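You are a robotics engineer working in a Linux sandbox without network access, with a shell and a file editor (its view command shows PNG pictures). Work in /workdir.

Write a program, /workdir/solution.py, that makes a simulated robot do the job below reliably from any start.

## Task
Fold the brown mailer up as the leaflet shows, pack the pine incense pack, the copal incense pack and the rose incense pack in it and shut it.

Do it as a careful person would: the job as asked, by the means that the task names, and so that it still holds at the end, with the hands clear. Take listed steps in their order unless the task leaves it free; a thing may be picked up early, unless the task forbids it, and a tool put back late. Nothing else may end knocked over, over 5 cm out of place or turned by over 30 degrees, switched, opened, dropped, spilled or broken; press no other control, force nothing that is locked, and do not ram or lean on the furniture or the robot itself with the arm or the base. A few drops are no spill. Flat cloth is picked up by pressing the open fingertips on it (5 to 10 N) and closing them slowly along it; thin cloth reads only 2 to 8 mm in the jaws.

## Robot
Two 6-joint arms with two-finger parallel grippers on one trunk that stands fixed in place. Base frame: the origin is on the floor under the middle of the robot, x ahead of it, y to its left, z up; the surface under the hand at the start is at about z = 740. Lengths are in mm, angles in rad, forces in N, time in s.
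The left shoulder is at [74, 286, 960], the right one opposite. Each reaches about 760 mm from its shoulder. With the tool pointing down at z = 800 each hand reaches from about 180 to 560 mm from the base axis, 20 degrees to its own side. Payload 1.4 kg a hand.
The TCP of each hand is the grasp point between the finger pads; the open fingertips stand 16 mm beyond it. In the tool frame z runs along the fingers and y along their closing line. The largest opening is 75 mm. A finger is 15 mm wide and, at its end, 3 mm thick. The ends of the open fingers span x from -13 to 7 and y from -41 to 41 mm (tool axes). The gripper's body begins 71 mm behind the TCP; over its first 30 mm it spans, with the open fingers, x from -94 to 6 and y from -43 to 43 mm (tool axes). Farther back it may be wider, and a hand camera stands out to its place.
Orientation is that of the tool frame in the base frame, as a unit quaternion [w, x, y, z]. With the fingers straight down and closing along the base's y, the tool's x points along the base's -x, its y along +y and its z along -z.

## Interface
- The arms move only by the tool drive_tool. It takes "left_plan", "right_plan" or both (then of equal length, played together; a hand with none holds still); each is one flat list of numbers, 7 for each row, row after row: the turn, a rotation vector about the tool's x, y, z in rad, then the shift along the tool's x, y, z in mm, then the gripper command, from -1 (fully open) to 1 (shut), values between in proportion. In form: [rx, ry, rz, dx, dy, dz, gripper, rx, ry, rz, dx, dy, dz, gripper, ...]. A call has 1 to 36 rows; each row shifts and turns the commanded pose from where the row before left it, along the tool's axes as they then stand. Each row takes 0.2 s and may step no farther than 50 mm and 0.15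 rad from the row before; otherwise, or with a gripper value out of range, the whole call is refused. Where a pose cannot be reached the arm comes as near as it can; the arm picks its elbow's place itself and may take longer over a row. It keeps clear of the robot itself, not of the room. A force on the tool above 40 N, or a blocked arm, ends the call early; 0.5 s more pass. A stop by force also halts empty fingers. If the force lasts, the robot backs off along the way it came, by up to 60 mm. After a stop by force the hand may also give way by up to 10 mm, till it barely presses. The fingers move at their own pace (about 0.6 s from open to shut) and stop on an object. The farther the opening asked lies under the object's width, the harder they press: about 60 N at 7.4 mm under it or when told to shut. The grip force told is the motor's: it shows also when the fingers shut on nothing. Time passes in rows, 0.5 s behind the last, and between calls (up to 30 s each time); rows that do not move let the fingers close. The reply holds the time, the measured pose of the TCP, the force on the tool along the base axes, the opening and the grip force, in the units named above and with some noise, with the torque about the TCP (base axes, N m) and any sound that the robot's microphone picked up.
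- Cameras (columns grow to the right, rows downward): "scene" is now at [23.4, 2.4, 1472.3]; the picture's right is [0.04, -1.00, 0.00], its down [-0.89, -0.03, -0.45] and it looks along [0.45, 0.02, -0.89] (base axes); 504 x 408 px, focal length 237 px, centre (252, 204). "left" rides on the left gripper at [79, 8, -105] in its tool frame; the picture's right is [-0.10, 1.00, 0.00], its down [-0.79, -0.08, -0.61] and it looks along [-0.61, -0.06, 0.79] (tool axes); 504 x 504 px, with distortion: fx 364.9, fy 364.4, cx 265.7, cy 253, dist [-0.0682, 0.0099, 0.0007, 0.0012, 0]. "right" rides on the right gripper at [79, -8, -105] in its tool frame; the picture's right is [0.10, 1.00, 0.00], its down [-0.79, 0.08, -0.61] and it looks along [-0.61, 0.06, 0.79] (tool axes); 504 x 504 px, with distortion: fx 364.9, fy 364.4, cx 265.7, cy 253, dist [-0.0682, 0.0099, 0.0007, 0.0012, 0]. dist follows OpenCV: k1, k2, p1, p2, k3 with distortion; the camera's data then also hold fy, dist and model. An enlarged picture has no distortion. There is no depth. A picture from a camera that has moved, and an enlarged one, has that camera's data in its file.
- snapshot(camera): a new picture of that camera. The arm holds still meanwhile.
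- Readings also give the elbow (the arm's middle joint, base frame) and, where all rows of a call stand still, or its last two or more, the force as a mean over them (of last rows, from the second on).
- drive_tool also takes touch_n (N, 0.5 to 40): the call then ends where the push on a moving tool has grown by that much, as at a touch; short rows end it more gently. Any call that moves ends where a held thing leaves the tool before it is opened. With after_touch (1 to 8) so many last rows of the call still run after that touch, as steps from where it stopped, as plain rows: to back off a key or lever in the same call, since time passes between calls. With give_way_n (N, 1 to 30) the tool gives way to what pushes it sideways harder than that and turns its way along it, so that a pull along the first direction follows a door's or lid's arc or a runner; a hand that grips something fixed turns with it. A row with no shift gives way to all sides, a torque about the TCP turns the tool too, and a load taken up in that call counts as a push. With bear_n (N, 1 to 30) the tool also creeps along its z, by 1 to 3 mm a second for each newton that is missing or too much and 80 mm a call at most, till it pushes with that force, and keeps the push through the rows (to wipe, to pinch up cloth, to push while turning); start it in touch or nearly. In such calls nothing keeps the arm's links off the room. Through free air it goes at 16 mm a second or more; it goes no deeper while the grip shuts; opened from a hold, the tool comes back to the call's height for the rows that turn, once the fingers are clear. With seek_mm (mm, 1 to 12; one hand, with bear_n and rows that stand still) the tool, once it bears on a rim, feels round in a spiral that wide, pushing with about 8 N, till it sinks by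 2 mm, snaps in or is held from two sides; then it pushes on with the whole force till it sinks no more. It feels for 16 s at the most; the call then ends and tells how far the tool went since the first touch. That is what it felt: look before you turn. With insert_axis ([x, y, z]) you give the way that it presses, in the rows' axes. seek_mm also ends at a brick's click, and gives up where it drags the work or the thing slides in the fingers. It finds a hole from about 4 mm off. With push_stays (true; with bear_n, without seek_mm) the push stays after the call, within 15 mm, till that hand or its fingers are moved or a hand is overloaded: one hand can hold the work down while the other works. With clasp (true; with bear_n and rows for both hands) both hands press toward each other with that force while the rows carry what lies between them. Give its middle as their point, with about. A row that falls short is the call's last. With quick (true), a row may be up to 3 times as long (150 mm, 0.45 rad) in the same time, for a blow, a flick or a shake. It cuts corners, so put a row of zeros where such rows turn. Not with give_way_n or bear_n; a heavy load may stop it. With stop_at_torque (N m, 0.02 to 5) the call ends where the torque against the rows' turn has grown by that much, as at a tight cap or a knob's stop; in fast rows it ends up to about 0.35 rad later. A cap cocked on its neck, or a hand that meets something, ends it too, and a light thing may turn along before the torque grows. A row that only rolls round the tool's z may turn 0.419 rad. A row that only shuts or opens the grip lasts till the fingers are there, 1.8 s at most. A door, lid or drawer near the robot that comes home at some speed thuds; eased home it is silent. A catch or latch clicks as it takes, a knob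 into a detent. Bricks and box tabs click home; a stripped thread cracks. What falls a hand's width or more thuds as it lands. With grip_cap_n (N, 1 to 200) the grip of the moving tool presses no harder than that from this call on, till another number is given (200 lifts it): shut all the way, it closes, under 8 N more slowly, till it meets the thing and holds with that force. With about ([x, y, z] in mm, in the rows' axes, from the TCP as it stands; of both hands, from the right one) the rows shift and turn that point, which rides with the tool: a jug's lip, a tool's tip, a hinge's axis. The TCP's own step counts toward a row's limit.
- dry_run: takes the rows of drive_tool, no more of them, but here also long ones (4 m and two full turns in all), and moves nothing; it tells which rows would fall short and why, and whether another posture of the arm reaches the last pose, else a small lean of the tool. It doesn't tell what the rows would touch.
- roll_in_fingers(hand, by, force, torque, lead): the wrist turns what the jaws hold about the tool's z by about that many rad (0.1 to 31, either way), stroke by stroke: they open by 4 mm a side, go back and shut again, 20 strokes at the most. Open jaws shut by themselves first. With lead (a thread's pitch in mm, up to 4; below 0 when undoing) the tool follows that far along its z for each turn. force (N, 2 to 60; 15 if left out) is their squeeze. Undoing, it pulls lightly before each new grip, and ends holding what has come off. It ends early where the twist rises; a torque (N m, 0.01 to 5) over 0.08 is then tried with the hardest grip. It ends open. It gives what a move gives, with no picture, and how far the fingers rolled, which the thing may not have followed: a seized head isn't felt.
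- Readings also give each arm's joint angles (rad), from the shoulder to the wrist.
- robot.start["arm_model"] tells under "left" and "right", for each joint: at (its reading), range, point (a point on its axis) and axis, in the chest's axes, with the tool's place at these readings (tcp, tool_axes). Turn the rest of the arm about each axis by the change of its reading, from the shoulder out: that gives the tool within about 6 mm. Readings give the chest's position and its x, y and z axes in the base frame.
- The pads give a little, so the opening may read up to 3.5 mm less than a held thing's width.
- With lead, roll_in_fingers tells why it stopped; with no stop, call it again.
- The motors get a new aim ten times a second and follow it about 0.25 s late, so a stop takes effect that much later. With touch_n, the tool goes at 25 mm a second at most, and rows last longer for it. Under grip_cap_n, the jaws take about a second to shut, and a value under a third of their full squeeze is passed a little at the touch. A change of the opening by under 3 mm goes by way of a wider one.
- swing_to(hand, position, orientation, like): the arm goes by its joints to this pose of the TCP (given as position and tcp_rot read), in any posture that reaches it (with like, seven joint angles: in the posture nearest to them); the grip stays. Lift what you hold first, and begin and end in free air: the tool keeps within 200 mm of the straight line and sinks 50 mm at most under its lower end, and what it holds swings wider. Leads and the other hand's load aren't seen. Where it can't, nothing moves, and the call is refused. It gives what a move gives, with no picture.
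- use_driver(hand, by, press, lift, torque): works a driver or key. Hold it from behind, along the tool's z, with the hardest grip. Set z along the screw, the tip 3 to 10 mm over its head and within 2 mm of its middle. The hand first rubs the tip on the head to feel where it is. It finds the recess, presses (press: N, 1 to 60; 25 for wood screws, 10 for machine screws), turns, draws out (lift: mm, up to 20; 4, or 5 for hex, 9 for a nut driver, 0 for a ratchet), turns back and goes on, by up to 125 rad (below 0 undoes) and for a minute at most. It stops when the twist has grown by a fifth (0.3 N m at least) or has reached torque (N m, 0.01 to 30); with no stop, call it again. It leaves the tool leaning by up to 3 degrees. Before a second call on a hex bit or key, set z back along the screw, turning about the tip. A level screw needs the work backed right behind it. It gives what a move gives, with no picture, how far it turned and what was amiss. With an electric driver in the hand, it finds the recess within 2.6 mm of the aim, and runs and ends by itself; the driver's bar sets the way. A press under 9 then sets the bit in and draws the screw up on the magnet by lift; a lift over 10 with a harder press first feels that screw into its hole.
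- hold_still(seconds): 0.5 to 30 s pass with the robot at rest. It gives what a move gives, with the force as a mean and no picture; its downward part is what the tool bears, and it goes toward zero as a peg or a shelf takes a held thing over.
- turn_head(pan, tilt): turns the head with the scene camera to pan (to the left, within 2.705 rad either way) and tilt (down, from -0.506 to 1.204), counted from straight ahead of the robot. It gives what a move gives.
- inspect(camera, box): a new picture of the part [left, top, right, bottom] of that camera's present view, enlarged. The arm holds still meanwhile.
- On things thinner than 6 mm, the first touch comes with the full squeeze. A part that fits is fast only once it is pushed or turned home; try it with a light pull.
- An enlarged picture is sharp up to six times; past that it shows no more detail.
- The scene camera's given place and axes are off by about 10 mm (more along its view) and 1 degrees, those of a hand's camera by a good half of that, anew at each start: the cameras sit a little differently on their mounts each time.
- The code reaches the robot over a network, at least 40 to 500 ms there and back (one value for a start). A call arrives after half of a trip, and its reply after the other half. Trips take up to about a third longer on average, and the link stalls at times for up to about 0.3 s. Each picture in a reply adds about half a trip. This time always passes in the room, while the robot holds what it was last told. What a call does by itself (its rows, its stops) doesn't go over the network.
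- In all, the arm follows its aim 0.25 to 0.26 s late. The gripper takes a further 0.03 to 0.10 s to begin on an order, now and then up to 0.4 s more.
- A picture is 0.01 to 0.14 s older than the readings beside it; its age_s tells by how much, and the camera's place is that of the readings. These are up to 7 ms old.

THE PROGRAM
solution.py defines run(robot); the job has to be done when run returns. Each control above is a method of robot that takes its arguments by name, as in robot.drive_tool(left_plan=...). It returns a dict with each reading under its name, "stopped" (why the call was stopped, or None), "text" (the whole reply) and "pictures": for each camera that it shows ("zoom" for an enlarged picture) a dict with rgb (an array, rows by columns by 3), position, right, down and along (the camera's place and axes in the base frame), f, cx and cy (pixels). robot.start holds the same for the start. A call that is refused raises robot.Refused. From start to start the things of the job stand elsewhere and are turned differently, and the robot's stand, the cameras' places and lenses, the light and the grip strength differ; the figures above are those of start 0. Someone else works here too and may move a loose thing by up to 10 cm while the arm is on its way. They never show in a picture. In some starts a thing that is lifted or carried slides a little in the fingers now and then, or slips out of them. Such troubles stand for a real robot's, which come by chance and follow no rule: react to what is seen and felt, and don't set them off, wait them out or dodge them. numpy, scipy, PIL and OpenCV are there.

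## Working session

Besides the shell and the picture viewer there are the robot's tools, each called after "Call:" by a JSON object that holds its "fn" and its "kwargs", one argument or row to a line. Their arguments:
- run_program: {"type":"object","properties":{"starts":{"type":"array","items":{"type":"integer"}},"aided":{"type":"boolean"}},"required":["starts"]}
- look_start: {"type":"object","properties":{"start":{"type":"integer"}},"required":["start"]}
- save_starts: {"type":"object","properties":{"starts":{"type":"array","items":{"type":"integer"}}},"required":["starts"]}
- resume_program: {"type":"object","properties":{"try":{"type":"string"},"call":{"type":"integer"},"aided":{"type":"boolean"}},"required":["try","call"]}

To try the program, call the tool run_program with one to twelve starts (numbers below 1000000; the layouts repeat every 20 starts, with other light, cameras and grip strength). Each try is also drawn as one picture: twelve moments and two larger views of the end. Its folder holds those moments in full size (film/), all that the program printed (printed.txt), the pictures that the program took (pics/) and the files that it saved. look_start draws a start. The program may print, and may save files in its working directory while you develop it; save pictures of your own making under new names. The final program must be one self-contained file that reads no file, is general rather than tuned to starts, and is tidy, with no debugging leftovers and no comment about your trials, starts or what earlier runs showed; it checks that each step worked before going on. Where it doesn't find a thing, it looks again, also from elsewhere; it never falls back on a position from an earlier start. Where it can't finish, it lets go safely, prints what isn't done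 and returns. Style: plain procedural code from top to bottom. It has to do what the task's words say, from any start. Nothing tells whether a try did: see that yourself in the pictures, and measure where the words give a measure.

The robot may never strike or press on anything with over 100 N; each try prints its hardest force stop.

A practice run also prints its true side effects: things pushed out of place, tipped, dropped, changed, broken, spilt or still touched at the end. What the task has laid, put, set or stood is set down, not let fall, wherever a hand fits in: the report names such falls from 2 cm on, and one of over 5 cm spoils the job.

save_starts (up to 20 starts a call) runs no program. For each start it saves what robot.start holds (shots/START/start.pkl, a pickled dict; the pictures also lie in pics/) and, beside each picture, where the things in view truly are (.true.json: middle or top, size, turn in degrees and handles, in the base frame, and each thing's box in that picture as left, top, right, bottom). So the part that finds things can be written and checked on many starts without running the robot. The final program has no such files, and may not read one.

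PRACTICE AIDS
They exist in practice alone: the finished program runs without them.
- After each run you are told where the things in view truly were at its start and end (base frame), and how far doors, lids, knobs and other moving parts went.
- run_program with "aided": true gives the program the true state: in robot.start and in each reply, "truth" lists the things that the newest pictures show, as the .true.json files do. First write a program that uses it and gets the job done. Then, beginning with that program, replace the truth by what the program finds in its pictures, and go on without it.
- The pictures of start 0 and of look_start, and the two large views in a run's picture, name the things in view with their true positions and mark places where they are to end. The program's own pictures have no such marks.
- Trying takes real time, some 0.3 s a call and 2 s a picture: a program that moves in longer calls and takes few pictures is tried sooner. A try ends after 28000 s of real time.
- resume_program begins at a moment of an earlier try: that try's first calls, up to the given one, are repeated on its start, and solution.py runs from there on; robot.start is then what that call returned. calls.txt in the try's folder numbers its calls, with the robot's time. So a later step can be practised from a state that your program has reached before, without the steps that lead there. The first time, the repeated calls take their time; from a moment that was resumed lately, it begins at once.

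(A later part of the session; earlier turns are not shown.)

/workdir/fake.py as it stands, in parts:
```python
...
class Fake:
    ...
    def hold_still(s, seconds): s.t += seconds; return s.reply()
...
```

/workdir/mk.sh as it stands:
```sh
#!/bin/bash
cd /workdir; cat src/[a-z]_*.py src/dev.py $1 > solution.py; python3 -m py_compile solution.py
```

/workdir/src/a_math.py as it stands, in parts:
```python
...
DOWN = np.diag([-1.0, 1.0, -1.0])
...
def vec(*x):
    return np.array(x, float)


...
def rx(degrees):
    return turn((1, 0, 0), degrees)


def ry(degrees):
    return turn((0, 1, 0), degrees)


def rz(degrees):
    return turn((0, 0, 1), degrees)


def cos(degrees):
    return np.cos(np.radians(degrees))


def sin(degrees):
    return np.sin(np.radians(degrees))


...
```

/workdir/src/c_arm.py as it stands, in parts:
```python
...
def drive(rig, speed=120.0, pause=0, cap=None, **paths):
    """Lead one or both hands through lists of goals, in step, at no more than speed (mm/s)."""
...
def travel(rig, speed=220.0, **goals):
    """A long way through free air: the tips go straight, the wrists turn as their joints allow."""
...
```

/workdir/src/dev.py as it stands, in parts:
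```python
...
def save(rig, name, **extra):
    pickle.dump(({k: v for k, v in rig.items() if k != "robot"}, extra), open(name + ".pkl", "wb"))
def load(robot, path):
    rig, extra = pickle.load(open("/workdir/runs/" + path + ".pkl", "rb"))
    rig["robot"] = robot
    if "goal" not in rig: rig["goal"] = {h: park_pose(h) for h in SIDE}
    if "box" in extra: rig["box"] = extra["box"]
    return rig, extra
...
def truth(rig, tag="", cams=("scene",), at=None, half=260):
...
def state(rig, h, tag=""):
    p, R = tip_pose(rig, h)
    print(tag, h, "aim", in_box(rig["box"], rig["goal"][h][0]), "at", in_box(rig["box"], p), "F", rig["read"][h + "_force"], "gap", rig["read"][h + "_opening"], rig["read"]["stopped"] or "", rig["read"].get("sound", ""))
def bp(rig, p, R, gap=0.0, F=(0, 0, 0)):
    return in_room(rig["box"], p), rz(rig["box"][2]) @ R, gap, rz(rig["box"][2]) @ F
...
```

Call:
{"fn": "resume_program", "kwargs": {
  "try": "007_start3",
  "call": 188,
  "aided": true
}}

```text
start 3: the program ran to its end; ended at 197 s after 20 calls; force stops 0; side effects: none; picture: runs/026_start3/film.png
truly, at the start (base frame, mm): brown mailer middle [362.0, -10.0, 741.0], turned -93.0 degrees; pine incense pack middle [450.0, 313.0, 748.0], turned -72.0 degrees; brown mailer inside top [366.0, -10.0, 743.0], turned -93.0 degrees; copal incense pack middle [530.0, -226.0, 748.0], turned -79.0 degrees; rose incense pack middle [392.0, -311.0, 748.0], turned -89.0 degrees; brown mailer right inner wall middle [352.0, -236.0, 741.0], turned to -0.0 degrees (shut 90.0, open 0.0); brown mailer right wall top middle [353.0, -198.0, 741.0], turned to -0.0 degrees (shut 90.0, open 0.0); brown mailer right outer wall middle [355.0, -159.0, 741.0], turned to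 -0.0 degrees (shut 90.0, open 0.0); brown mailer right back ear middle [437.0, -145.0, 741.0], turned to 0.0 degrees (shut 90.0, open 0.0); brown mailer right front ear middle [275.0, -137.0, 741.0], turned to -0.0 degrees (shut 90.0, open 0.0); brown mailer right lid wing middle [519.0, -145.0, 741.0], turned to 0.0 degrees (shut 90.0, open 0.0); mould wall middle [377.0, -455.0, 763.0], turned -90.0 degrees; blue t-shirt middle [489.0, 640.0, 742.0], its own corners (two of the hem, then the upper outer ends) [[229.0, 822.0, 742.0], [229.0, 458.0, 743.0], [616.0, 365.0, 743.0], [616.0, 915.0, 743.0]], the middle of its top edge [713.0, 640.0, 742.0], 100% lying open; mould wall middle [346.0, -455.0, 763.0], turned -90.0 degrees; mould wall middle [408.0, -455.0, 763.0], turned -90.0 degrees; mould wall middle [315.0, -455.0, 763.0], turned -90.0 degrees
truly, at the end (base frame, mm): brown mailer middle [361.0, -10.0, 742.0], turned -93.0 degrees; pine incense pack middle [450.0, 313.0, 748.0], turned -72.0 degrees; brown mailer inside top [365.0, -10.0, 743.0], turned -93.0 degrees; copal incense pack middle [530.0, -226.0, 748.0], turned -79.0 degrees; rose incense pack middle [392.0, -311.0, 748.0], turned -89.0 degrees; brown mailer front wall middle [279.0, -6.0, 748.0], turned to 10.3 degrees (shut 90.0, open 0.0); brown mailer right front ear middle [274.0, -137.0, 748.0], turned to 0.0 degrees (shut 90.0, open 0.0); brown mailer right outer wall middle [354.0, -159.0, 742.0], turned to 0.2 degrees (shut 90.0, open 0.0); brown mailer left front ear middle [286.0, 124.0, 748.0], turned to 0.0 degrees (shut 90.0, open 0.0); brown mailer back wall middle [444.0, -14.0, 742.0], turned to -0.0 degrees (shut 90.0, open 0.0); brown mailer right wall top middle [352.0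, -198.0, 742.0], turned to -0.0 degrees (shut 90.0, open 0.0); brown mailer left outer wall middle [368.0, 139.0, 742.0], turned to 0.0 degrees (shut 90.0, open 0.0); brown mailer right inner wall middle [350.0, -236.0, 742.0], turned to -0.0 degrees (shut 90.0, open 0.0); brown mailer left back ear middle [448.0, 117.0, 742.0], turned to 0.0 degrees (shut 90.0, open 0.0); brown mailer left wall top middle [370.0, 177.0, 742.0], turned to -0.0 degrees (shut 90.0, open 0.0); brown mailer lid middle [525.0, -18.0, 742.0], turned to 0.0 degrees (shut 90.0, open 0.0)
truly, parts that move: brown mailer right inner wall turns from 90 (shut) to 0 (open) degrees: -0 at the start, -0 to -0 on the way, -0 at the end; brown mailer right wall top turns from 90 (shut) to 0 (open) degrees: -0 at the start, -0 to -0 on the way, -0 at the end; brown mailer right outer wall turns from 90 (shut) to 0 (open) degrees: -0 at the start, -0 to 0.2 on the way, 0.2 at the end; brown mailer right back ear turns from 90 (shut) to 0 (open) degrees: 0 at the start, 0 to 0 on the way, 0 at the end; brown mailer right front ear turns from 90 (shut) to 0 (open) degrees: -0 at the start, -0 to -0 on the way, 0 at the end; brown mailer right lid wing turns from 90 (shut) to 0 (open) degrees: 0 at the start, 0 to 0 on the way, 0 at the end; brown mailer left inner wall turns from 90 (shut) to 0 (open) degrees: -0 at the start, -0 to -0 on the way, -0 at the end; brown mailer left wall top turns from 90 (shut) to 0 (open) degrees: -0 at the start, -0 to -0 on the way, -0 at the end
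0.1 r aim [-122.  -25.    8.] at [-120.8  -24.1    9.3] F [-1.5, -2.1, 1.6] gap 75.1  above |  | ([362.0, -10.0, 741.0], -93.0, 0)
0.2 r aim [-122.  -25.    0.] at [-123.   -24.3   -0.5] F [2.5, 2.9, 23.6] gap 74.8  press |  | ([362.0, -10.0, 741.0], -93.0, 0)
6.0 r aim [-122.  -25.    0.] at [-125.2  -25.3   -0.6] F [-0.4, 2.0, 24.0] gap 65.6  pinch |  | ([360.0, -10.0, 742.0], -93.0, 0)
5.8 r aim [-49. -25.   3.] at [-51.7 -25.3   1.4] F [-6.4, -0.3, 20.3] gap 65.6  roll | F=2.5 | ([360.0, -10.0, 741.0], -93.0, 0)
6.0 r aim [-49. -25.   3.] at [-51.3 -25.    1.9] F [-6.4, -0.6, 22.3] gap 65.6  roll | F=7.6 | ([360.0, -10.0, 741.0], -93.0, 0)
5.7 r aim [-49. -25.   3.] at [-50.4 -24.7   1.9] F [-7.2, -1.7, 20.9] gap 65.6  roll | F=14.8 | ([360.0, -10.0, 741.0], -93.0, 0)
6.1 r aim [-49. -25.   3.] at [-49.4 -24.2   1.9] F [-6.5, -1.2, 23.1] gap 65.6  roll | F=25.0 | ([360.0, -10.0, 741.0], -93.0, 0)
5.6 r aim [-49. -25.   3.] at [-48.2 -24.1   1.5] F [-8.2, -0.4, 22.3] gap 65.6  roll | F=33.8 | ([360.0, -10.0, 741.0], -93.0, 0)
0.1 r aim [-39. -25.  80.] at [-38.7 -25.5  75.7] F [0.2, -0.6, -0.2] gap 75.1  off | F=10.3 | ([361.0, -10.0, 742.0], -93.0, 0)
```

```bash
cd /workdir
tail -1 runs/026_start3/calls.txt; cat > e.py <<'E'
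def run(robot):
    rig, ex = load(robot, "026_start3/s")
    B = lambda *a, **k: bp(rig, *a, **k)
    RL = rz(50) @ ry(13) @ DOWN
    def w(a, r=62, t=-20, off=4):
        return B((-49 - r * cos(a) - off * sin(a), -35, max(3, 1.5 + r * sin(a) - off * cos(a))), ry(t) @ rz(90) @ DOWN, 0.)
    def S(t): state(rig, "right"); truth(rig, t, cams=("right", "left"))
    travel(rig, right=w(30, 100))
    travel(rig, left=B((70, 30, 60), RL, 0.))
    drive(rig, speed=60, left=[B((70, 30, 3), RL, 0.), B((70, 30, 3), RL, 0., (0, 0, -22))], right=[w(10, 85), w(5, 82)])
    drive(rig, speed=40, right=[w(5, 68), w(20, 66), w(35, 64)]); S("35")
    for a in (50, 70, 90, 110, 130, 150):
        drive(rig, speed=80, right=[w(b, 62, -20 if b < 100 else -20) for b in np.arange(max(20, a - 70), a + 1, 10)]); S(a)
        drive(rig, speed=80, right=[w(b, 62, -20) for b in np.arange(a, max(10, a - 70) - 1, -10)]); truth(rig, "   back", cams=("right", "left"))
    robot.hold_still(seconds=20); truth(rig, "   20 s", cams=("right", "left"))
    save(rig, "s")
E
./mk.sh e.py; python3 fake.py
```

```text
208 196.4 s snapshot
  ?? drive ['run:644'] rplate -3 rail
  ?? drive ['run:647'] arms 3 cam-fb
  ?? drive ['run:648'] arms 3 cam-fb
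fake ok, 54 s, 16 calls
```

```bash
cd /workdir && sed -i 's/w(30, 100)/w(40, 90, -10)/; s/w(10, 85), w(5, 82)/w(15, 83, -12), w(5, 80, -15)/; s/(70, 30,/(70, 45,/g' e.py && ./mk.sh e.py; python3 fake.py
```

```text
fake ok, 54 s, 16 calls
```

Call:
{"fn": "resume_program", "kwargs": {
  "try": "026_start3",
  "call": 208,
  "aided": true
}}

```text
start 3: the program ran to its end; ended at 256 s after 45 calls; force stops 0; side effects: order mailer back is still touched; picture: runs/027_start3/film.png
truly, at the start (base frame, mm): brown mailer middle [362.0, -10.0, 741.0], turned -93.0 degrees; pine incense pack middle [450.0, 313.0, 748.0], turned -72.0 degrees; brown mailer inside top [366.0, -10.0, 743.0], turned -93.0 degrees; copal incense pack middle [530.0, -226.0, 748.0], turned -79.0 degrees; rose incense pack middle [392.0, -311.0, 748.0], turned -89.0 degrees; brown mailer right inner wall middle [352.0, -236.0, 741.0], turned to -0.0 degrees (shut 90.0, open 0.0); brown mailer right wall top middle [353.0, -198.0, 741.0], turned to -0.0 degrees (shut 90.0, open 0.0); brown mailer right outer wall middle [355.0, -159.0, 741.0], turned to -0.0 degrees (shut 90.0, open 0.0); brown mailer right back ear middle [437.0, -145.0, 741.0], turned to 0.0 degrees (shut 90.0, open 0.0); brown mailer right front ear middle [275.0, -137.0, 741.0], turned to -0.0 degrees (shut 90.0, open 0.0); brown mailer right lid wing middle [519.0, -145.0, 741.0], turned to 0.0 degrees (shut 90.0, open 0.0); mould wall middle [377.0, -455.0, 763.0], turned -90.0 degrees; blue t-shirt middle [489.0, 640.0, 742.0], its own corners (two of the hem, then the upper outer ends) [[229.0, 822.0, 742.0], [229.0, 458.0, 743.0], [616.0, 365.0, 743.0], [616.0, 915.0, 743.0]],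 the middle of its top edge [713.0, 640.0, 742.0], 100% lying open; mould wall middle [346.0, -455.0, 763.0], turned -90.0 degrees; mould wall middle [408.0, -455.0, 763.0], turned -90.0 degrees; mould wall middle [315.0, -455.0, 763.0], turned -90.0 degrees
truly, at the end (base frame, mm): brown mailer middle [370.0, -17.0, 742.0], turned -88.0 degrees; pine incense pack middle [450.0, 313.0, 748.0], turned -72.0 degrees; brown mailer inside top [374.0, -17.0, 743.0], turned -88.0 degrees; copal incense pack middle [530.0, -226.0, 748.0], turned -79.0 degrees; brown mailer back wall middle [453.0, -15.0, 741.0], turned to 0.0 degrees (shut 90.0, open 0.0); brown mailer front wall middle [288.0, -19.0, 749.0], turned to 12.5 degrees (shut 90.0, open 0.0); brown mailer left back ear middle [448.0, 116.0, 742.0], turned to 0.2 degrees (shut 90.0, open 0.0); brown mailer lid middle [535.0, -13.0, 741.0], turned to 0.0 degrees (shut 90.0, open 0.0); brown mailer left lid wing middle [530.0, 115.0, 742.0], turned to 0.1 degrees (shut 90.0, open 0.0); brown mailer left outer wall middle [366.0, 132.0, 742.0], turned to 0.2 degrees (shut 90.0, open 0.0); brown mailer right front ear middle [293.0, -150.0, 749.0], turned to 0.0 degrees (shut 90.0, open 0.0); brown mailer left wall top middle [365.0, 171.0, 742.0], turned to -0.0 degrees (shut 90.0, open 0.0); brown mailer left front ear middle [286.0, 111.0, 749.0], turned to 0.0 degrees (shut 90.0, open 0.0); brown mailer tuck flap middle [613.0, -11.0, 742.0], turned to -0.0 degrees (shut 90.0, open 0.0); brown mailer right back ear middle [455.0, -146.0, 742.0], turned to 0.1 degrees (shut 90.0, open 0.0); brown mailer left inner wall middle [364.0, 208.0, 742.0], turned to -0.0 degrees (shut 90.0, open 0.0)
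truly, parts that move: brown mailer right inner wall turns from 90 (shut) to 0 (open) degrees: -0 at the start, -0 to -0 on the way, -0 at the end; brown mailer right wall top turns from 90 (shut) to 0 (open) degrees: -0 at the start, -0 to -0 on the way, -0 at the end; brown mailer right outer wall turns from 90 (shut) to 0 (open) degrees: -0 at the start, -0 to 1.7 on the way, 1.7 at the end; brown mailer right back ear turns from 90 (shut) to 0 (open) degrees: 0 at the start, 0 to 0.1 on the way, 0.1 at the end; brown mailer right front ear turns from 90 (shut) to 0 (open) degrees: -0 at the start, -0 to -0 on the way, 0 at the end; brown mailer right lid wing turns from 90 (shut) to 0 (open) degrees: 0 at the start, 0 to 0 on the way, 0 at the end; brown mailer left inner wall turns from 90 (shut) to 0 (open) degrees: -0 at the start, -0 to -0 on the way, -0 at the end; brown mailer left wall top turns from 90 (shut) to 0 (open) degrees: -0 at the start, -0 to -0 on the way, -0 at the end
 right aim [-103.7  -35.    34.9] at [-114.4  -33.8   28. ] F [-1.9, 0.5, -1.5] gap 0.0  
35 | B=5.2 F=16.3 Lo=0.7 | ([361.0, -10.0, 746.0], -93.0, 5)
 right aim [-91.9 -35.   46.4] at [-110.5  -33.6   38.7] F [-4.5, 1.6, -1.4] gap 0.0  
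50 | B=7.2 F=20.8 Lo=1.1 | ([361.0, -10.0, 747.0], -93.0, 7)
   back | F=12.7 Lo=0.7 | ([361.0, -10.0, 742.0], -93.0, 0)
 right aim [-74.  -35.   58.4] at [-102.8  -37.1   48.2] F [-5.3, 6.2, -1.7] gap 0.0  
70 | B=8.8 F=26.4 Lo=1.6 | ([363.0, -12.0, 749.0], -92.0, 9)
   back | F=13.1 Lo=0.7 | ([363.0, -12.0, 742.0], -92.0, 0)
 right aim [-53.  -35.   63.5] at [-91.6 -47.1  52.9] F [-8.4, -2.6, 0.9] gap 0.0  
90 | B=8.8 F=29.7 Lo=1.7 Ro=1.7 | ([371.0, -17.0, 749.0], -88.0, 9)
   back | F=12.5 | ([370.0, -17.0, 742.0], -88.0, 0)
 right aim [-31.6 -35.   61.1] at [-32.7 -37.   62.2] F [-1.9, -1.7, 0.8] gap 0.0  
110 | F=12.5 | ([370.0, -17.0, 742.0], -88.0, 0)
   back | F=12.5 | ([370.0, -17.0, 742.0], -88.0, 0)
 right aim [-12.2 -35.   51.6] at [-14.  -36.8  52.9] F [-1.4, -2.7, 1.2] gap 0.0  
130 | F=12.5 | ([370.0, -17.0, 742.0], -88.0, 0)
   back | F=12.5 | ([370.0, -17.0, 742.0], -88.0, 0)
 right aim [  2.7 -35.   36. ] at [  1.5 -36.6  37.3] F [-1.0, -1.1, 0.4] gap 0.0  
150 | F=12.5 | ([370.0, -17.0, 742.0], -88.0, 0)
   back | F=12.5 | ([370.0, -17.0, 742.0], -88.0, 0)
   20 s | F=12.5 | ([370.0, -17.0, 742.0], -88.0, 0)
```

```bash
cd /workdir && cat > e.py <<'E'
def run(robot):
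    rig, ex = load(robot, "026_start3/s")
    B = lambda *a, **k: bp(rig, *a, **k)
    RL = rx(-15) @ ry(12) @ rz(-20) @ DOWN
    def w(a, r=58, t=-20, off=4, F=0):
        return B((-49 - r * cos(a) - off * sin(a), -45, max(3, 1.5 + r * sin(a) - off * cos(a))), rx(12) @ ry(t) @ rz(90) @ DOWN, 0., (F * sin(a), 0, F * cos(a)))
    def S(t): state(rig, "right"); truth(rig, t, cams=("right", "left"))
    def back(a, lo): drive(rig, speed=100, right=[w(b) for b in np.arange(a, lo - 1, -10)]); truth(rig, "   back", cams=("right", "left"))
    travel(rig, right=w(40, 90, -10))
    travel(rig, left=B((-5, 70, 60), RL, 40.))
    drive(rig, speed=60, left=[B((-5, 70, 8), RL, 40.), B((-5, 70, 8), RL, 40., (0, 0, -26))], right=[w(15, 83, -12), w(5, 80, -15)])
    drive(rig, speed=40, right=[w(5, 68), w(20, 64, F=4)]); S("20")
    lo = 20
    for a in (50, 70, 90, 110):
        drive(rig, speed=80, right=[w(b, F=5) for b in np.arange(lo, a + 1, 10)]); S(a)
        lo = a - 40 - 10 * (a > 80); back(a, lo)
    drive(rig, speed=100, left=[B((-5, 70, 30), RL, 40.), B((65, 30, 30), RL, 40.), B((65, 30, 8), RL, 40.), B((65, 30, 8), RL, 40., (0, 0, -26))])
    for a in (130, 150, 170):
        drive(rig, speed=80, right=[w(b, F=5) for b in np.arange(lo, a + 1, 10)]); S(a)
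        lo = a - 60; back(a, lo)
    robot.hold_still(seconds=20); truth(rig, "   20 s", cams=("right", "left"))
    save(rig, "s")
E
./mk.sh e.py; python3 fake.py
```

```text
fake ok, 60 s, 19 calls
```

Call:
{"fn": "resume_program", "kwargs": {
  "try": "026_start3",
  "call": 208,
  "aided": true
}}

```text
start 3: the program ran to its end; ended at 262 s after 52 calls; force stops 0; side effects: order mailer back is still touched; picture: runs/028_start3/film.png
truly, at the start (base frame, mm): brown mailer middle [362.0, -10.0, 741.0], turned -93.0 degrees; pine incense pack middle [450.0, 313.0, 748.0], turned -72.0 degrees; brown mailer inside top [366.0, -10.0, 743.0], turned -93.0 degrees; copal incense pack middle [530.0, -226.0, 748.0], turned -79.0 degrees; rose incense pack middle [392.0, -311.0, 748.0], turned -89.0 degrees; brown mailer right inner wall middle [352.0, -236.0, 741.0], turned to -0.0 degrees (shut 90.0, open 0.0); brown mailer right wall top middle [353.0, -198.0, 741.0], turned to -0.0 degrees (shut 90.0, open 0.0); brown mailer right outer wall middle [355.0, -159.0, 741.0], turned to -0.0 degrees (shut 90.0, open 0.0); brown mailer right back ear middle [437.0, -145.0, 741.0], turned to 0.0 degrees (shut 90.0, open 0.0); brown mailer right front ear middle [275.0, -137.0, 741.0], turned to -0.0 degrees (shut 90.0, open 0.0); brown mailer right lid wing middle [519.0, -145.0, 741.0], turned to 0.0 degrees (shut 90.0, open 0.0); mould wall middle [377.0, -455.0, 763.0], turned -90.0 degrees; blue t-shirt middle [489.0, 640.0, 742.0], its own corners (two of the hem, then the upper outer ends) [[229.0, 822.0, 742.0], [229.0, 458.0, 743.0], [616.0, 365.0, 743.0], [616.0, 915.0, 743.0]], the middle of its top edge [713.0, 640.0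, 742.0], 100% lying open; mould wall middle [346.0, -455.0, 763.0], turned -90.0 degrees; mould wall middle [408.0, -455.0, 763.0], turned -90.0 degrees; mould wall middle [315.0, -455.0, 763.0], turned -90.0 degrees
truly, at the end (base frame, mm): brown mailer middle [369.0, -12.0, 742.0], turned -89.0 degrees; pine incense pack middle [450.0, 313.0, 748.0], turned -72.0 degrees; brown mailer inside top [373.0, -12.0, 743.0], turned -89.0 degrees; copal incense pack middle [530.0, -226.0, 748.0], turned -79.0 degrees; rose incense pack middle [392.0, -311.0, 748.0], turned -89.0 degrees; brown mailer back wall middle [452.0, -11.0, 741.0], turned to -0.0 degrees (shut 90.0, open 0.0); brown mailer front wall middle [287.0, -14.0, 749.0], turned to 11.5 degrees (shut 90.0, open 0.0); brown mailer lid middle [533.0, -9.0, 742.0], turned to 0.6 degrees (shut 90.0, open 0.0); brown mailer left back ear middle [447.0, 120.0, 742.0], turned to 0.2 degrees (shut 90.0, open 0.0); brown mailer right front ear middle [291.0, -145.0, 748.0], turned to 0.0 degrees (shut 90.0, open 0.0); brown mailer left lid wing middle [529.0, 119.0, 742.0], turned to 0.0 degrees (shut 90.0, open 0.0); brown mailer right outer wall middle [372.0, -161.0, 742.0], turned to 0.0 degrees (shut 90.0, open 0.0); brown mailer left outer wall middle [365.0, 137.0, 742.0], turned to 0.0 degrees (shut 90.0, open 0.0); brown mailer right back ear middle [453.0, -141.0, 742.0], turned to 0.5 degrees (shut 90.0, open 0.0); brown mailer right wall top middle [373.0, -200.0, 742.0], turned to -0.0 degrees (shut 90.0, open 0.0); brown mailer tuck flap middle [611.0, -7.0, 743.0], turned to 0.1 degrees (shut 90.0, open 0.0)
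truly, parts that move: brown mailer right inner wall turns from 90 (shut) to 0 (open) degrees: -0 at the start, -0 to -0 on the way, -0 at the end; brown mailer right wall top turns from 90 (shut) to 0 (open) degrees: -0 at the start, -0 to -0 on the way, -0 at the end; brown mailer right outer wall turns from 90 (shut) to 0 (open) degrees: -0 at the start, -0 to 0.2 on the way, 0 at the end; brown mailer right back ear turns from 90 (shut) to 0 (open) degrees: 0 at the start, 0 to 0.5 on the way, 0.5 at the end; brown mailer right front ear turns from 90 (shut) to 0 (open) degrees: -0 at the start, -0 to -0 on the way, 0 at the end; brown mailer right lid wing turns from 90 (shut) to 0 (open) degrees: 0 at the start, 0 to 0 on the way, 0 at the end; brown mailer front wall turns from 90 (shut) to 0 (open) degrees: 10.3 at the start, 4.3 to 39.2 on the way, 11.5 at the end; brown mailer left front ear turns from 90 (shut) to 0 (open) degrees: 0 at the start, 0 to 0 on the way, 0 at the end
 right aim [-110.5  -45.    19.6] at [-114.9  -43.1   19.2] F [-1.2, 2.9, -3.6] gap 0.0  
20 | F=21.3 | ([361.0, -10.0, 741.0], -93.0, 0)
 right aim [-89.3 -45.   43.4] at [-94.  -51.2  39.2] F [-5.5, -0.9, -5.7] gap 0.0  
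50 | F=39.2 | ([369.0, -13.0, 741.0], -89.0, 0)
   back | F=4.3 | ([369.0, -13.0, 741.0], -89.0, 0)
 right aim [-72.6 -45.   54.6] at [-50.5 -36.7  67.2] F [-1.5, -0.7, -1.4] gap 0.0  
70 | F=11.4 | ([369.0, -13.0, 741.0], -89.0, 0)
   back | F=11.4 | ([369.0, -13.0, 741.0], -89.0, 0)
 right aim [-53.  -45.   59.5] at [-30.7 -37.7  72.6] F [-2.6, -2.6, 2.5] gap 0.0  
90 | F=11.4 | ([369.0, -13.0, 741.0], -89.0, 0)
   back | F=11.4 | ([369.0, -13.0, 741.0], -89.0, 0)
 right aim [-32.9 -45.   57.4] at [-15.  -42.2  66. ] F [-1.3, -1.0, 0.7] gap 0.0  
110 | F=11.4 | ([369.0, -13.0, 741.0], -89.0, 0)
   back | F=11.4 | ([369.0, -13.0, 741.0], -89.0, 0)
 right aim [-14.8 -45.   48.5] at [ -5.  -45.3  49.8] F [-1.9, -0.3, 0.1] gap 0.0  
130 | F=11.5 | ([369.0, -12.0, 742.0], -89.0, 0)
   back | F=11.5 | ([369.0, -12.0, 742.0], -89.0, 0)
 right aim [ -0.8 -45.   34. ] at [  0.1 -49.5  29.6] F [-0.7, -0.3, 1.6] gap 0.0  
150 | F=11.5 | ([369.0, -12.0, 742.0], -89.0, 0)
   back | F=11.5 | ([369.0, -12.0, 742.0], -89.0, 0)
 right aim [  7.4 -45.   15.5] at [ -2.2 -53.3   5.8] F [-2.1, -0.2, 1.6] gap 0.0  
170 | F=11.5 | ([369.0, -12.0, 741.0], -89.0, 0)
   back | F=11.5 | ([369.0, -12.0, 742.0], -89.0, 0)
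   20 s | F=11.5 | ([369.0, -12.0, 742.0], -89.0, 0)
```

```bash
cd /workdir && cat > e.py <<'E'
def run(robot):
    rig, ex = load(robot, "026_start3/s")
    B = lambda *a, **k: bp(rig, *a, **k)
    RL = rx(-32) @ ry(12) @ rz(-20) @ DOWN
    def w(a, F=0, t=-18, rad=0):
        R = rx(20) @ ry(t) @ rz(90) @ DOWN
        f = (F * sin(a) + rad * cos(a), 0, F * cos(a) - rad * sin(a))
        if a < 75:
            p = vec(-48.5 - 71 * cos(a) - 6, -25, 1.5 + 71 * sin(a)) + R[:, 2] * 24
            return B((p[0], p[1], max(p[2], 3)), R, 0., f)
        return B((-48.5 - 46 * cos(a) - 4 * sin(a), -18, 1.5 + 46 * sin(a) - 4 * cos(a)), R, 0., f)
    def F():
        T = truth(rig, "  ", cams=("right", "left")); return T.get("brown mailer front wall", {"now": 50})["now"]
    hold = lambda fx: B((-5, 35, 6), RL, 0., (fx, 0, -30))
    travel(rig, right=B((-120, -25, 70), w(0)[1]))
    travel(rig, left=B((-5, 35, 60), RL, 0.))
    drive(rig, speed=60, left=[B((-5, 35, 6), RL, 0.), hold(0)], right=[B((-128, -18, 40), w(0)[1]), B((-126, -18, 4), w(0)[1])])
    drive(rig, speed=40, right=[w(15, 1, rad=4), w(25, 4, rad=4), w(40, 6, rad=2), w(55, 6), w(70, 7)], left=[hold(-3), hold(-5), hold(-6)]); state(rig, "right"); F()
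    lo = 70
    for a in (70, 100, 130, 160):
        if a > 110: hold = lambda fx: B((60, 35, 6), RL, 0., (fx, 0, -30))
        if a == 130: drive(rig, left=[B((-5, 35, 25), RL, 0.), B((60, 35, 25), RL, 0.), B((60, 35, 6), RL, 0.), hold(0)]); 
        drive(rig, speed=80, right=[w(b, 8 if b < 75 else 11) for b in np.arange(lo, a + 1, 10)], left=[hold(-8)]); state(rig, "right"); last = F()
        for lo in range(a - 20, 19, -20):
            drive(rig, speed=80, right=[w(lo + 10), w(lo)], left=[hold(0)]); now = F()
            if last - now < 2: break
            last = now
        print("fold", a, "rest", now)
    save(rig, "s")
E
./mk.sh e.py; python3 fake.py
```

```text
fold 70 rest 50
fold 100 rest 50
fold 130 rest 50
fold 160 rest 50
fake ok, 28 s, 13 calls
```

Call:
{"fn": "resume_program", "kwargs": {
  "try": "026_start3",
  "call": 208,
  "aided": true
}}

```text
start 3: the program ran to its end; ended at 230 s after 34 calls; force stops 0; side effects: order mailer back is still touched; picture: runs/029_start3/film.png
truly, at the start (base frame, mm): brown mailer middle [362.0, -10.0, 741.0], turned -93.0 degrees; pine incense pack middle [450.0, 313.0, 748.0], turned -72.0 degrees; brown mailer inside top [366.0, -10.0, 743.0], turned -93.0 degrees; copal incense pack middle [530.0, -226.0, 748.0], turned -79.0 degrees; rose incense pack middle [392.0, -311.0, 748.0], turned -89.0 degrees; brown mailer right inner wall middle [352.0, -236.0, 741.0], turned to -0.0 degrees (shut 90.0, open 0.0); brown mailer right wall top middle [353.0, -198.0, 741.0], turned to -0.0 degrees (shut 90.0, open 0.0); brown mailer right outer wall middle [355.0, -159.0, 741.0], turned to -0.0 degrees (shut 90.0, open 0.0); brown mailer right back ear middle [437.0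, -145.0, 741.0], turned to 0.0 degrees (shut 90.0, open 0.0); brown mailer right front ear middle [275.0, -137.0, 741.0], turned to -0.0 degrees (shut 90.0, open 0.0); brown mailer right lid wing middle [519.0, -145.0, 741.0], turned to 0.0 degrees (shut 90.0, open 0.0); mould wall middle [377.0, -455.0, 763.0], turned -90.0 degrees; blue t-shirt middle [489.0, 640.0, 742.0], its own corners (two of the hem, then the upper outer ends) [[229.0, 822.0, 742.0], [229.0, 458.0, 743.0], [616.0, 365.0, 743.0], [616.0, 915.0, 743.0]], the middle of its top edge [713.0, 640.0, 742.0], 100% lying open; mould wall middle [346.0, -455.0, 763.0], turned -90.0 degrees; mould wall middle [408.0, -455.0, 763.0], turned -90.0 degrees; mould wall middle [315.0, -455.0, 763.0], turned -90.0 degrees
truly, at the end (base frame, mm): brown mailer middle [360.0, -10.0, 742.0], turned -93.0 degrees; pine incense pack middle [450.0, 313.0, 748.0], turned -72.0 degrees; brown mailer inside top [364.0, -10.0, 743.0], turned -93.0 degrees; copal incense pack middle [530.0, -226.0, 748.0], turned -79.0 degrees; rose incense pack middle [392.0, -311.0, 748.0], turned -89.0 degrees; brown mailer back wall middle [443.0, -14.0, 741.0], turned to 0.0 degrees (shut 90.0, open 0.0); brown mailer front wall middle [292.0, -7.0, 770.0], turned to 55.1 degrees (shut 90.0, open 0.0); brown mailer left back ear middle [447.0, 117.0, 741.0], turned to 0.1 degrees (shut 90.0, open 0.0); brown mailer lid middle [524.0, -17.0, 742.0], turned to 0.0 degrees (shut 90.0, open 0.0); brown mailer right front ear middle [287.0, -137.0, 769.0], turned to 0.0 degrees (shut 90.0, open 0.0); brown mailer left outer wall middle [367.0, 139.0, 742.0], turned to 0.0 degrees (shut 90.0, open 0.0); brown mailer left lid wing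 middle [529.0, 110.0, 742.0], turned to 0.0 degrees (shut 90.0, open 0.0); brown mailer right outer wall middle [353.0, -159.0, 742.0], turned to 0.1 degrees (shut 90.0, open 0.0); brown mailer right back ear middle [435.0, -144.0, 741.0], turned to 0.0 degrees (shut 90.0, open 0.0); brown mailer left front ear middle [299.0, 124.0, 769.0], turned to 0.0 degrees (shut 90.0, open 0.0); brown mailer left wall top middle [369.0, 178.0, 742.0], turned to -0.0 degrees (shut 90.0, open 0.0)
truly, parts that move: brown mailer right inner wall turns from 90 (shut) to 0 (open) degrees: -0 at the start, -0 to -0 on the way, -0 at the end; brown mailer right wall top turns from 90 (shut) to 0 (open) degrees: -0 at the start, -0 to -0 on the way, -0 at the end; brown mailer right outer wall turns from 90 (shut) to 0 (open) degrees: -0 at the start, -0 to 0.2 on the way, 0.1 at the end; brown mailer right back ear turns from 90 (shut) to 0 (open) degrees: 0 at the start, 0 to 0 on the way, 0 at the end; brown mailer right front ear turns from 90 (shut) to 0 (open) degrees: -0 at the start, -0 to -0 on the way, 0 at the end; brown mailer right lid wing turns from 90 (shut) to 0 (open) degrees: 0 at the start, 0 to 0 on the way, 0 at the end; brown mailer front wall turns from 90 (shut) to 0 (open) degrees: 10.3 at the start, 10.3 to 76.7 on the way, 55.1 at the end; brown mailer left front ear turns from 90 (shut) to 0 (open) degrees: 0 at the start, 0 to 0 on the way, 0 at the end
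 right aim [-71.4 -17.2  46.8] at [-98.3 -16.9  44.4] F [-15.7, -1.9, 4.7] gap 0.0  
   | F=45.1 | ([361.0, -10.0, 741.0], -93.0, 0)
 right aim [-71.4 -17.2  46.8] at [-85.1 -16.8  54.8] F [-8.0, -0.9, 7.0] gap 0.0  
   | F=76.7 | ([361.0, -10.0, 741.0], -93.0, 0)
   | F=48.5 | ([361.0, -10.0, 741.0], -93.0, 0)
   | F=38.6 | ([361.0, -10.0, 741.0], -93.0, 0)
fold 70 rest 38.6
 right aim [-44.5 -18.   47.5] at [ -1.1 -10.8  71.8] F [-1.6, -1.6, 1.3] gap 0.0  
   | F=55.3 | ([361.0, -10.0, 741.0], -93.0, 0)
   | F=55.2 | ([361.0, -10.0, 741.0], -93.0, 0)
fold 100 rest 55.2
 right aim [-22.  -18.   39.3] at [  7.2 -24.7  43.6] F [-1.1, -0.2, 1.3] gap 0.0  
   | F=55.1 | ([360.0, -10.0, 742.0], -93.0, 0)
   | F=55.1 | ([360.0, -10.0, 742.0], -93.0, 0)
fold 130 rest 55.1
 right aim [ -6.6 -18.   21. ] at [ -8.8 -36.2   6.2] F [-0.5, 0.8, 3.3] gap 0.0  
   | F=55.1 | ([360.0, -10.0, 741.0], -93.0, 0)
   | F=55.1 | ([360.0, -10.0, 742.0], -93.0, 0)
fold 160 rest 55.1
```

```bash
cd /workdir
tail -1 runs/029_start3/calls.txt; cat > e.py <<'E'
def run(robot):
    rig, ex = load(robot, "029_start3/s")
    B = lambda *a, **k: bp(rig, *a, **k)
    RL = rx(-32) @ ry(15) @ rz(-20) @ DOWN
    def w(a, F=0, rad=0, r=48):
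        R = rx(25) @ ry(-20) @ rz(90) @ DOWN
        f = (F * sin(a) + rad * cos(a), 0, F * cos(a) - rad * sin(a))
        return B((-49.5 - r * cos(a) - 4 * sin(a), -30, 1.5 + r * sin(a) - 4 * cos(a)), R, 0., f)
    def F(t=""):
        T = truth(rig, "  " + t, cams=("right", "left")); return T.get("brown mailer front wall", {"now": 50})["now"]
    hold = lambda fx: B((32, 35, 6), RL, 0., (fx, 0, -30))
    drive(rig, left=[B((60, 35, 30), RL, 0.), B((32, 35, 30), RL, 0.), B((32, 35, 6), RL, 0.), hold(0)], right=[B((-10, -30, 90), w(0)[1]), B((-120, -30, 90), w(0)[1]), w(25, r=68)])
    lo = 40
    for a, wait in ((100, 0), (100, 28), (100, 0), (130, 0), (155, 0)):
        M = lambda b: max(0, min(0.25 * (b - lo - 10), 4 + b * 0.06))
        drive(rig, speed=80, right=[w(b, M(b), 0.6 * M(b)) for b in np.r_[np.arange(lo, a, 10), a]], left=[hold(-M(b) * sin(b)) for b in np.r_[np.arange(lo, a, 10), a]]); state(rig, "right"); top = F()
        if wait: rig["read"] = robot.hold_still(seconds=wait); state(rig, "right"); top = F()
        lo = round(0.66 * top - 25)
        drive(rig, speed=80, right=[w(b, M(b) * .7, 0.3 * M(b)) for b in np.r_[np.arange(a, lo, -10), lo]], left=[hold(0)]); print("fold", top, "rest", F())
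    robot.hold_still(seconds=28); F("28s")
    save(rig, "s")
E
./mk.sh e.py; python3 fake.py
```

```text
242 229.8 s snapshot
fold 50 rest 50
fold 50 rest 50
fold 50 rest 50
fold 50 rest 50
fold 50 rest 50
fake ok, 94 s, 11 calls
```

```bash
cd /workdir; ls; cat e.py; wc -l src/*.py
```

```text
__pycache__
cal0.py
clr.py
clrfit.py
e.py
fake.py
geo.py
k0.py
kin.py
mk.sh
mont.py
pics
rect.py
runs
shots
solution.py
src
start0
state
t.py
tab.py
vis0.py
def run(robot):
    rig, ex = load(robot, "029_start3/s")
    B = lambda *a, **k: bp(rig, *a, **k)
    RL = rx(-32) @ ry(15) @ rz(-20) @ DOWN
    def w(a, F=0, rad=0, r=48):
        R = rx(25) @ ry(-20) @ rz(90) @ DOWN
        f = (F * sin(a) + rad * cos(a), 0, F * cos(a) - rad * sin(a))
        return B((-49.5 - r * cos(a) - 4 * sin(a), -30, 1.5 + r * sin(a) - 4 * cos(a)), R, 0., f)
    def F(t=""):
        T = truth(rig, "  " + t, cams=("right", "left")); return T.get("brown mailer front wall", {"now": 50})["now"]
    hold = lambda fx: B((32, 35, 6), RL, 0., (fx, 0, -30))
    drive(rig, left=[B((60, 35, 30), RL, 0.), B((32, 35, 30), RL, 0.), B((32, 35, 6), RL, 0.), hold(0)], right=[B((-10, -30, 90), w(0)[1]), B((-120, -30, 90), w(0)[1]), w(25, r=68)])
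    lo = 40
    for a, wait in ((100, 0), (100, 28), (100, 0), (130, 0), (155, 0)):
        M = lambda b: max(0, min(0.25 * (b - lo - 10), 4 + b * 0.06))
        drive(rig, speed=80, right=[w(b, M(b), 0.6 * M(b)) for b in np.r_[np.arange(lo, a, 10), a]], left=[hold(-M(b) * sin(b)) for b in np.r_[np.arange(lo, a, 10), a]]); state(rig, "right"); top = F()
        if wait: rig["read"] = robot.hold_still(seconds=wait); state(rig, "right"); top = F()
        lo = round(0.66 * top - 25)
        drive(rig, speed=80, right=[w(b, M(b) * .7, 0.3 * M(b)) for b in np.r_[np.arange(a, lo, -10), lo]], left=[hold(0)]); print("fold", top, "rest", F())
    robot.hold_still(seconds=28); F("28s")
    save(rig, "s")
  127 src/a_math.py
  178 src/b_see.py
  215 src/c_arm.py
   58 src/d_cal.py
   56 src/dev.py
  634 total
```

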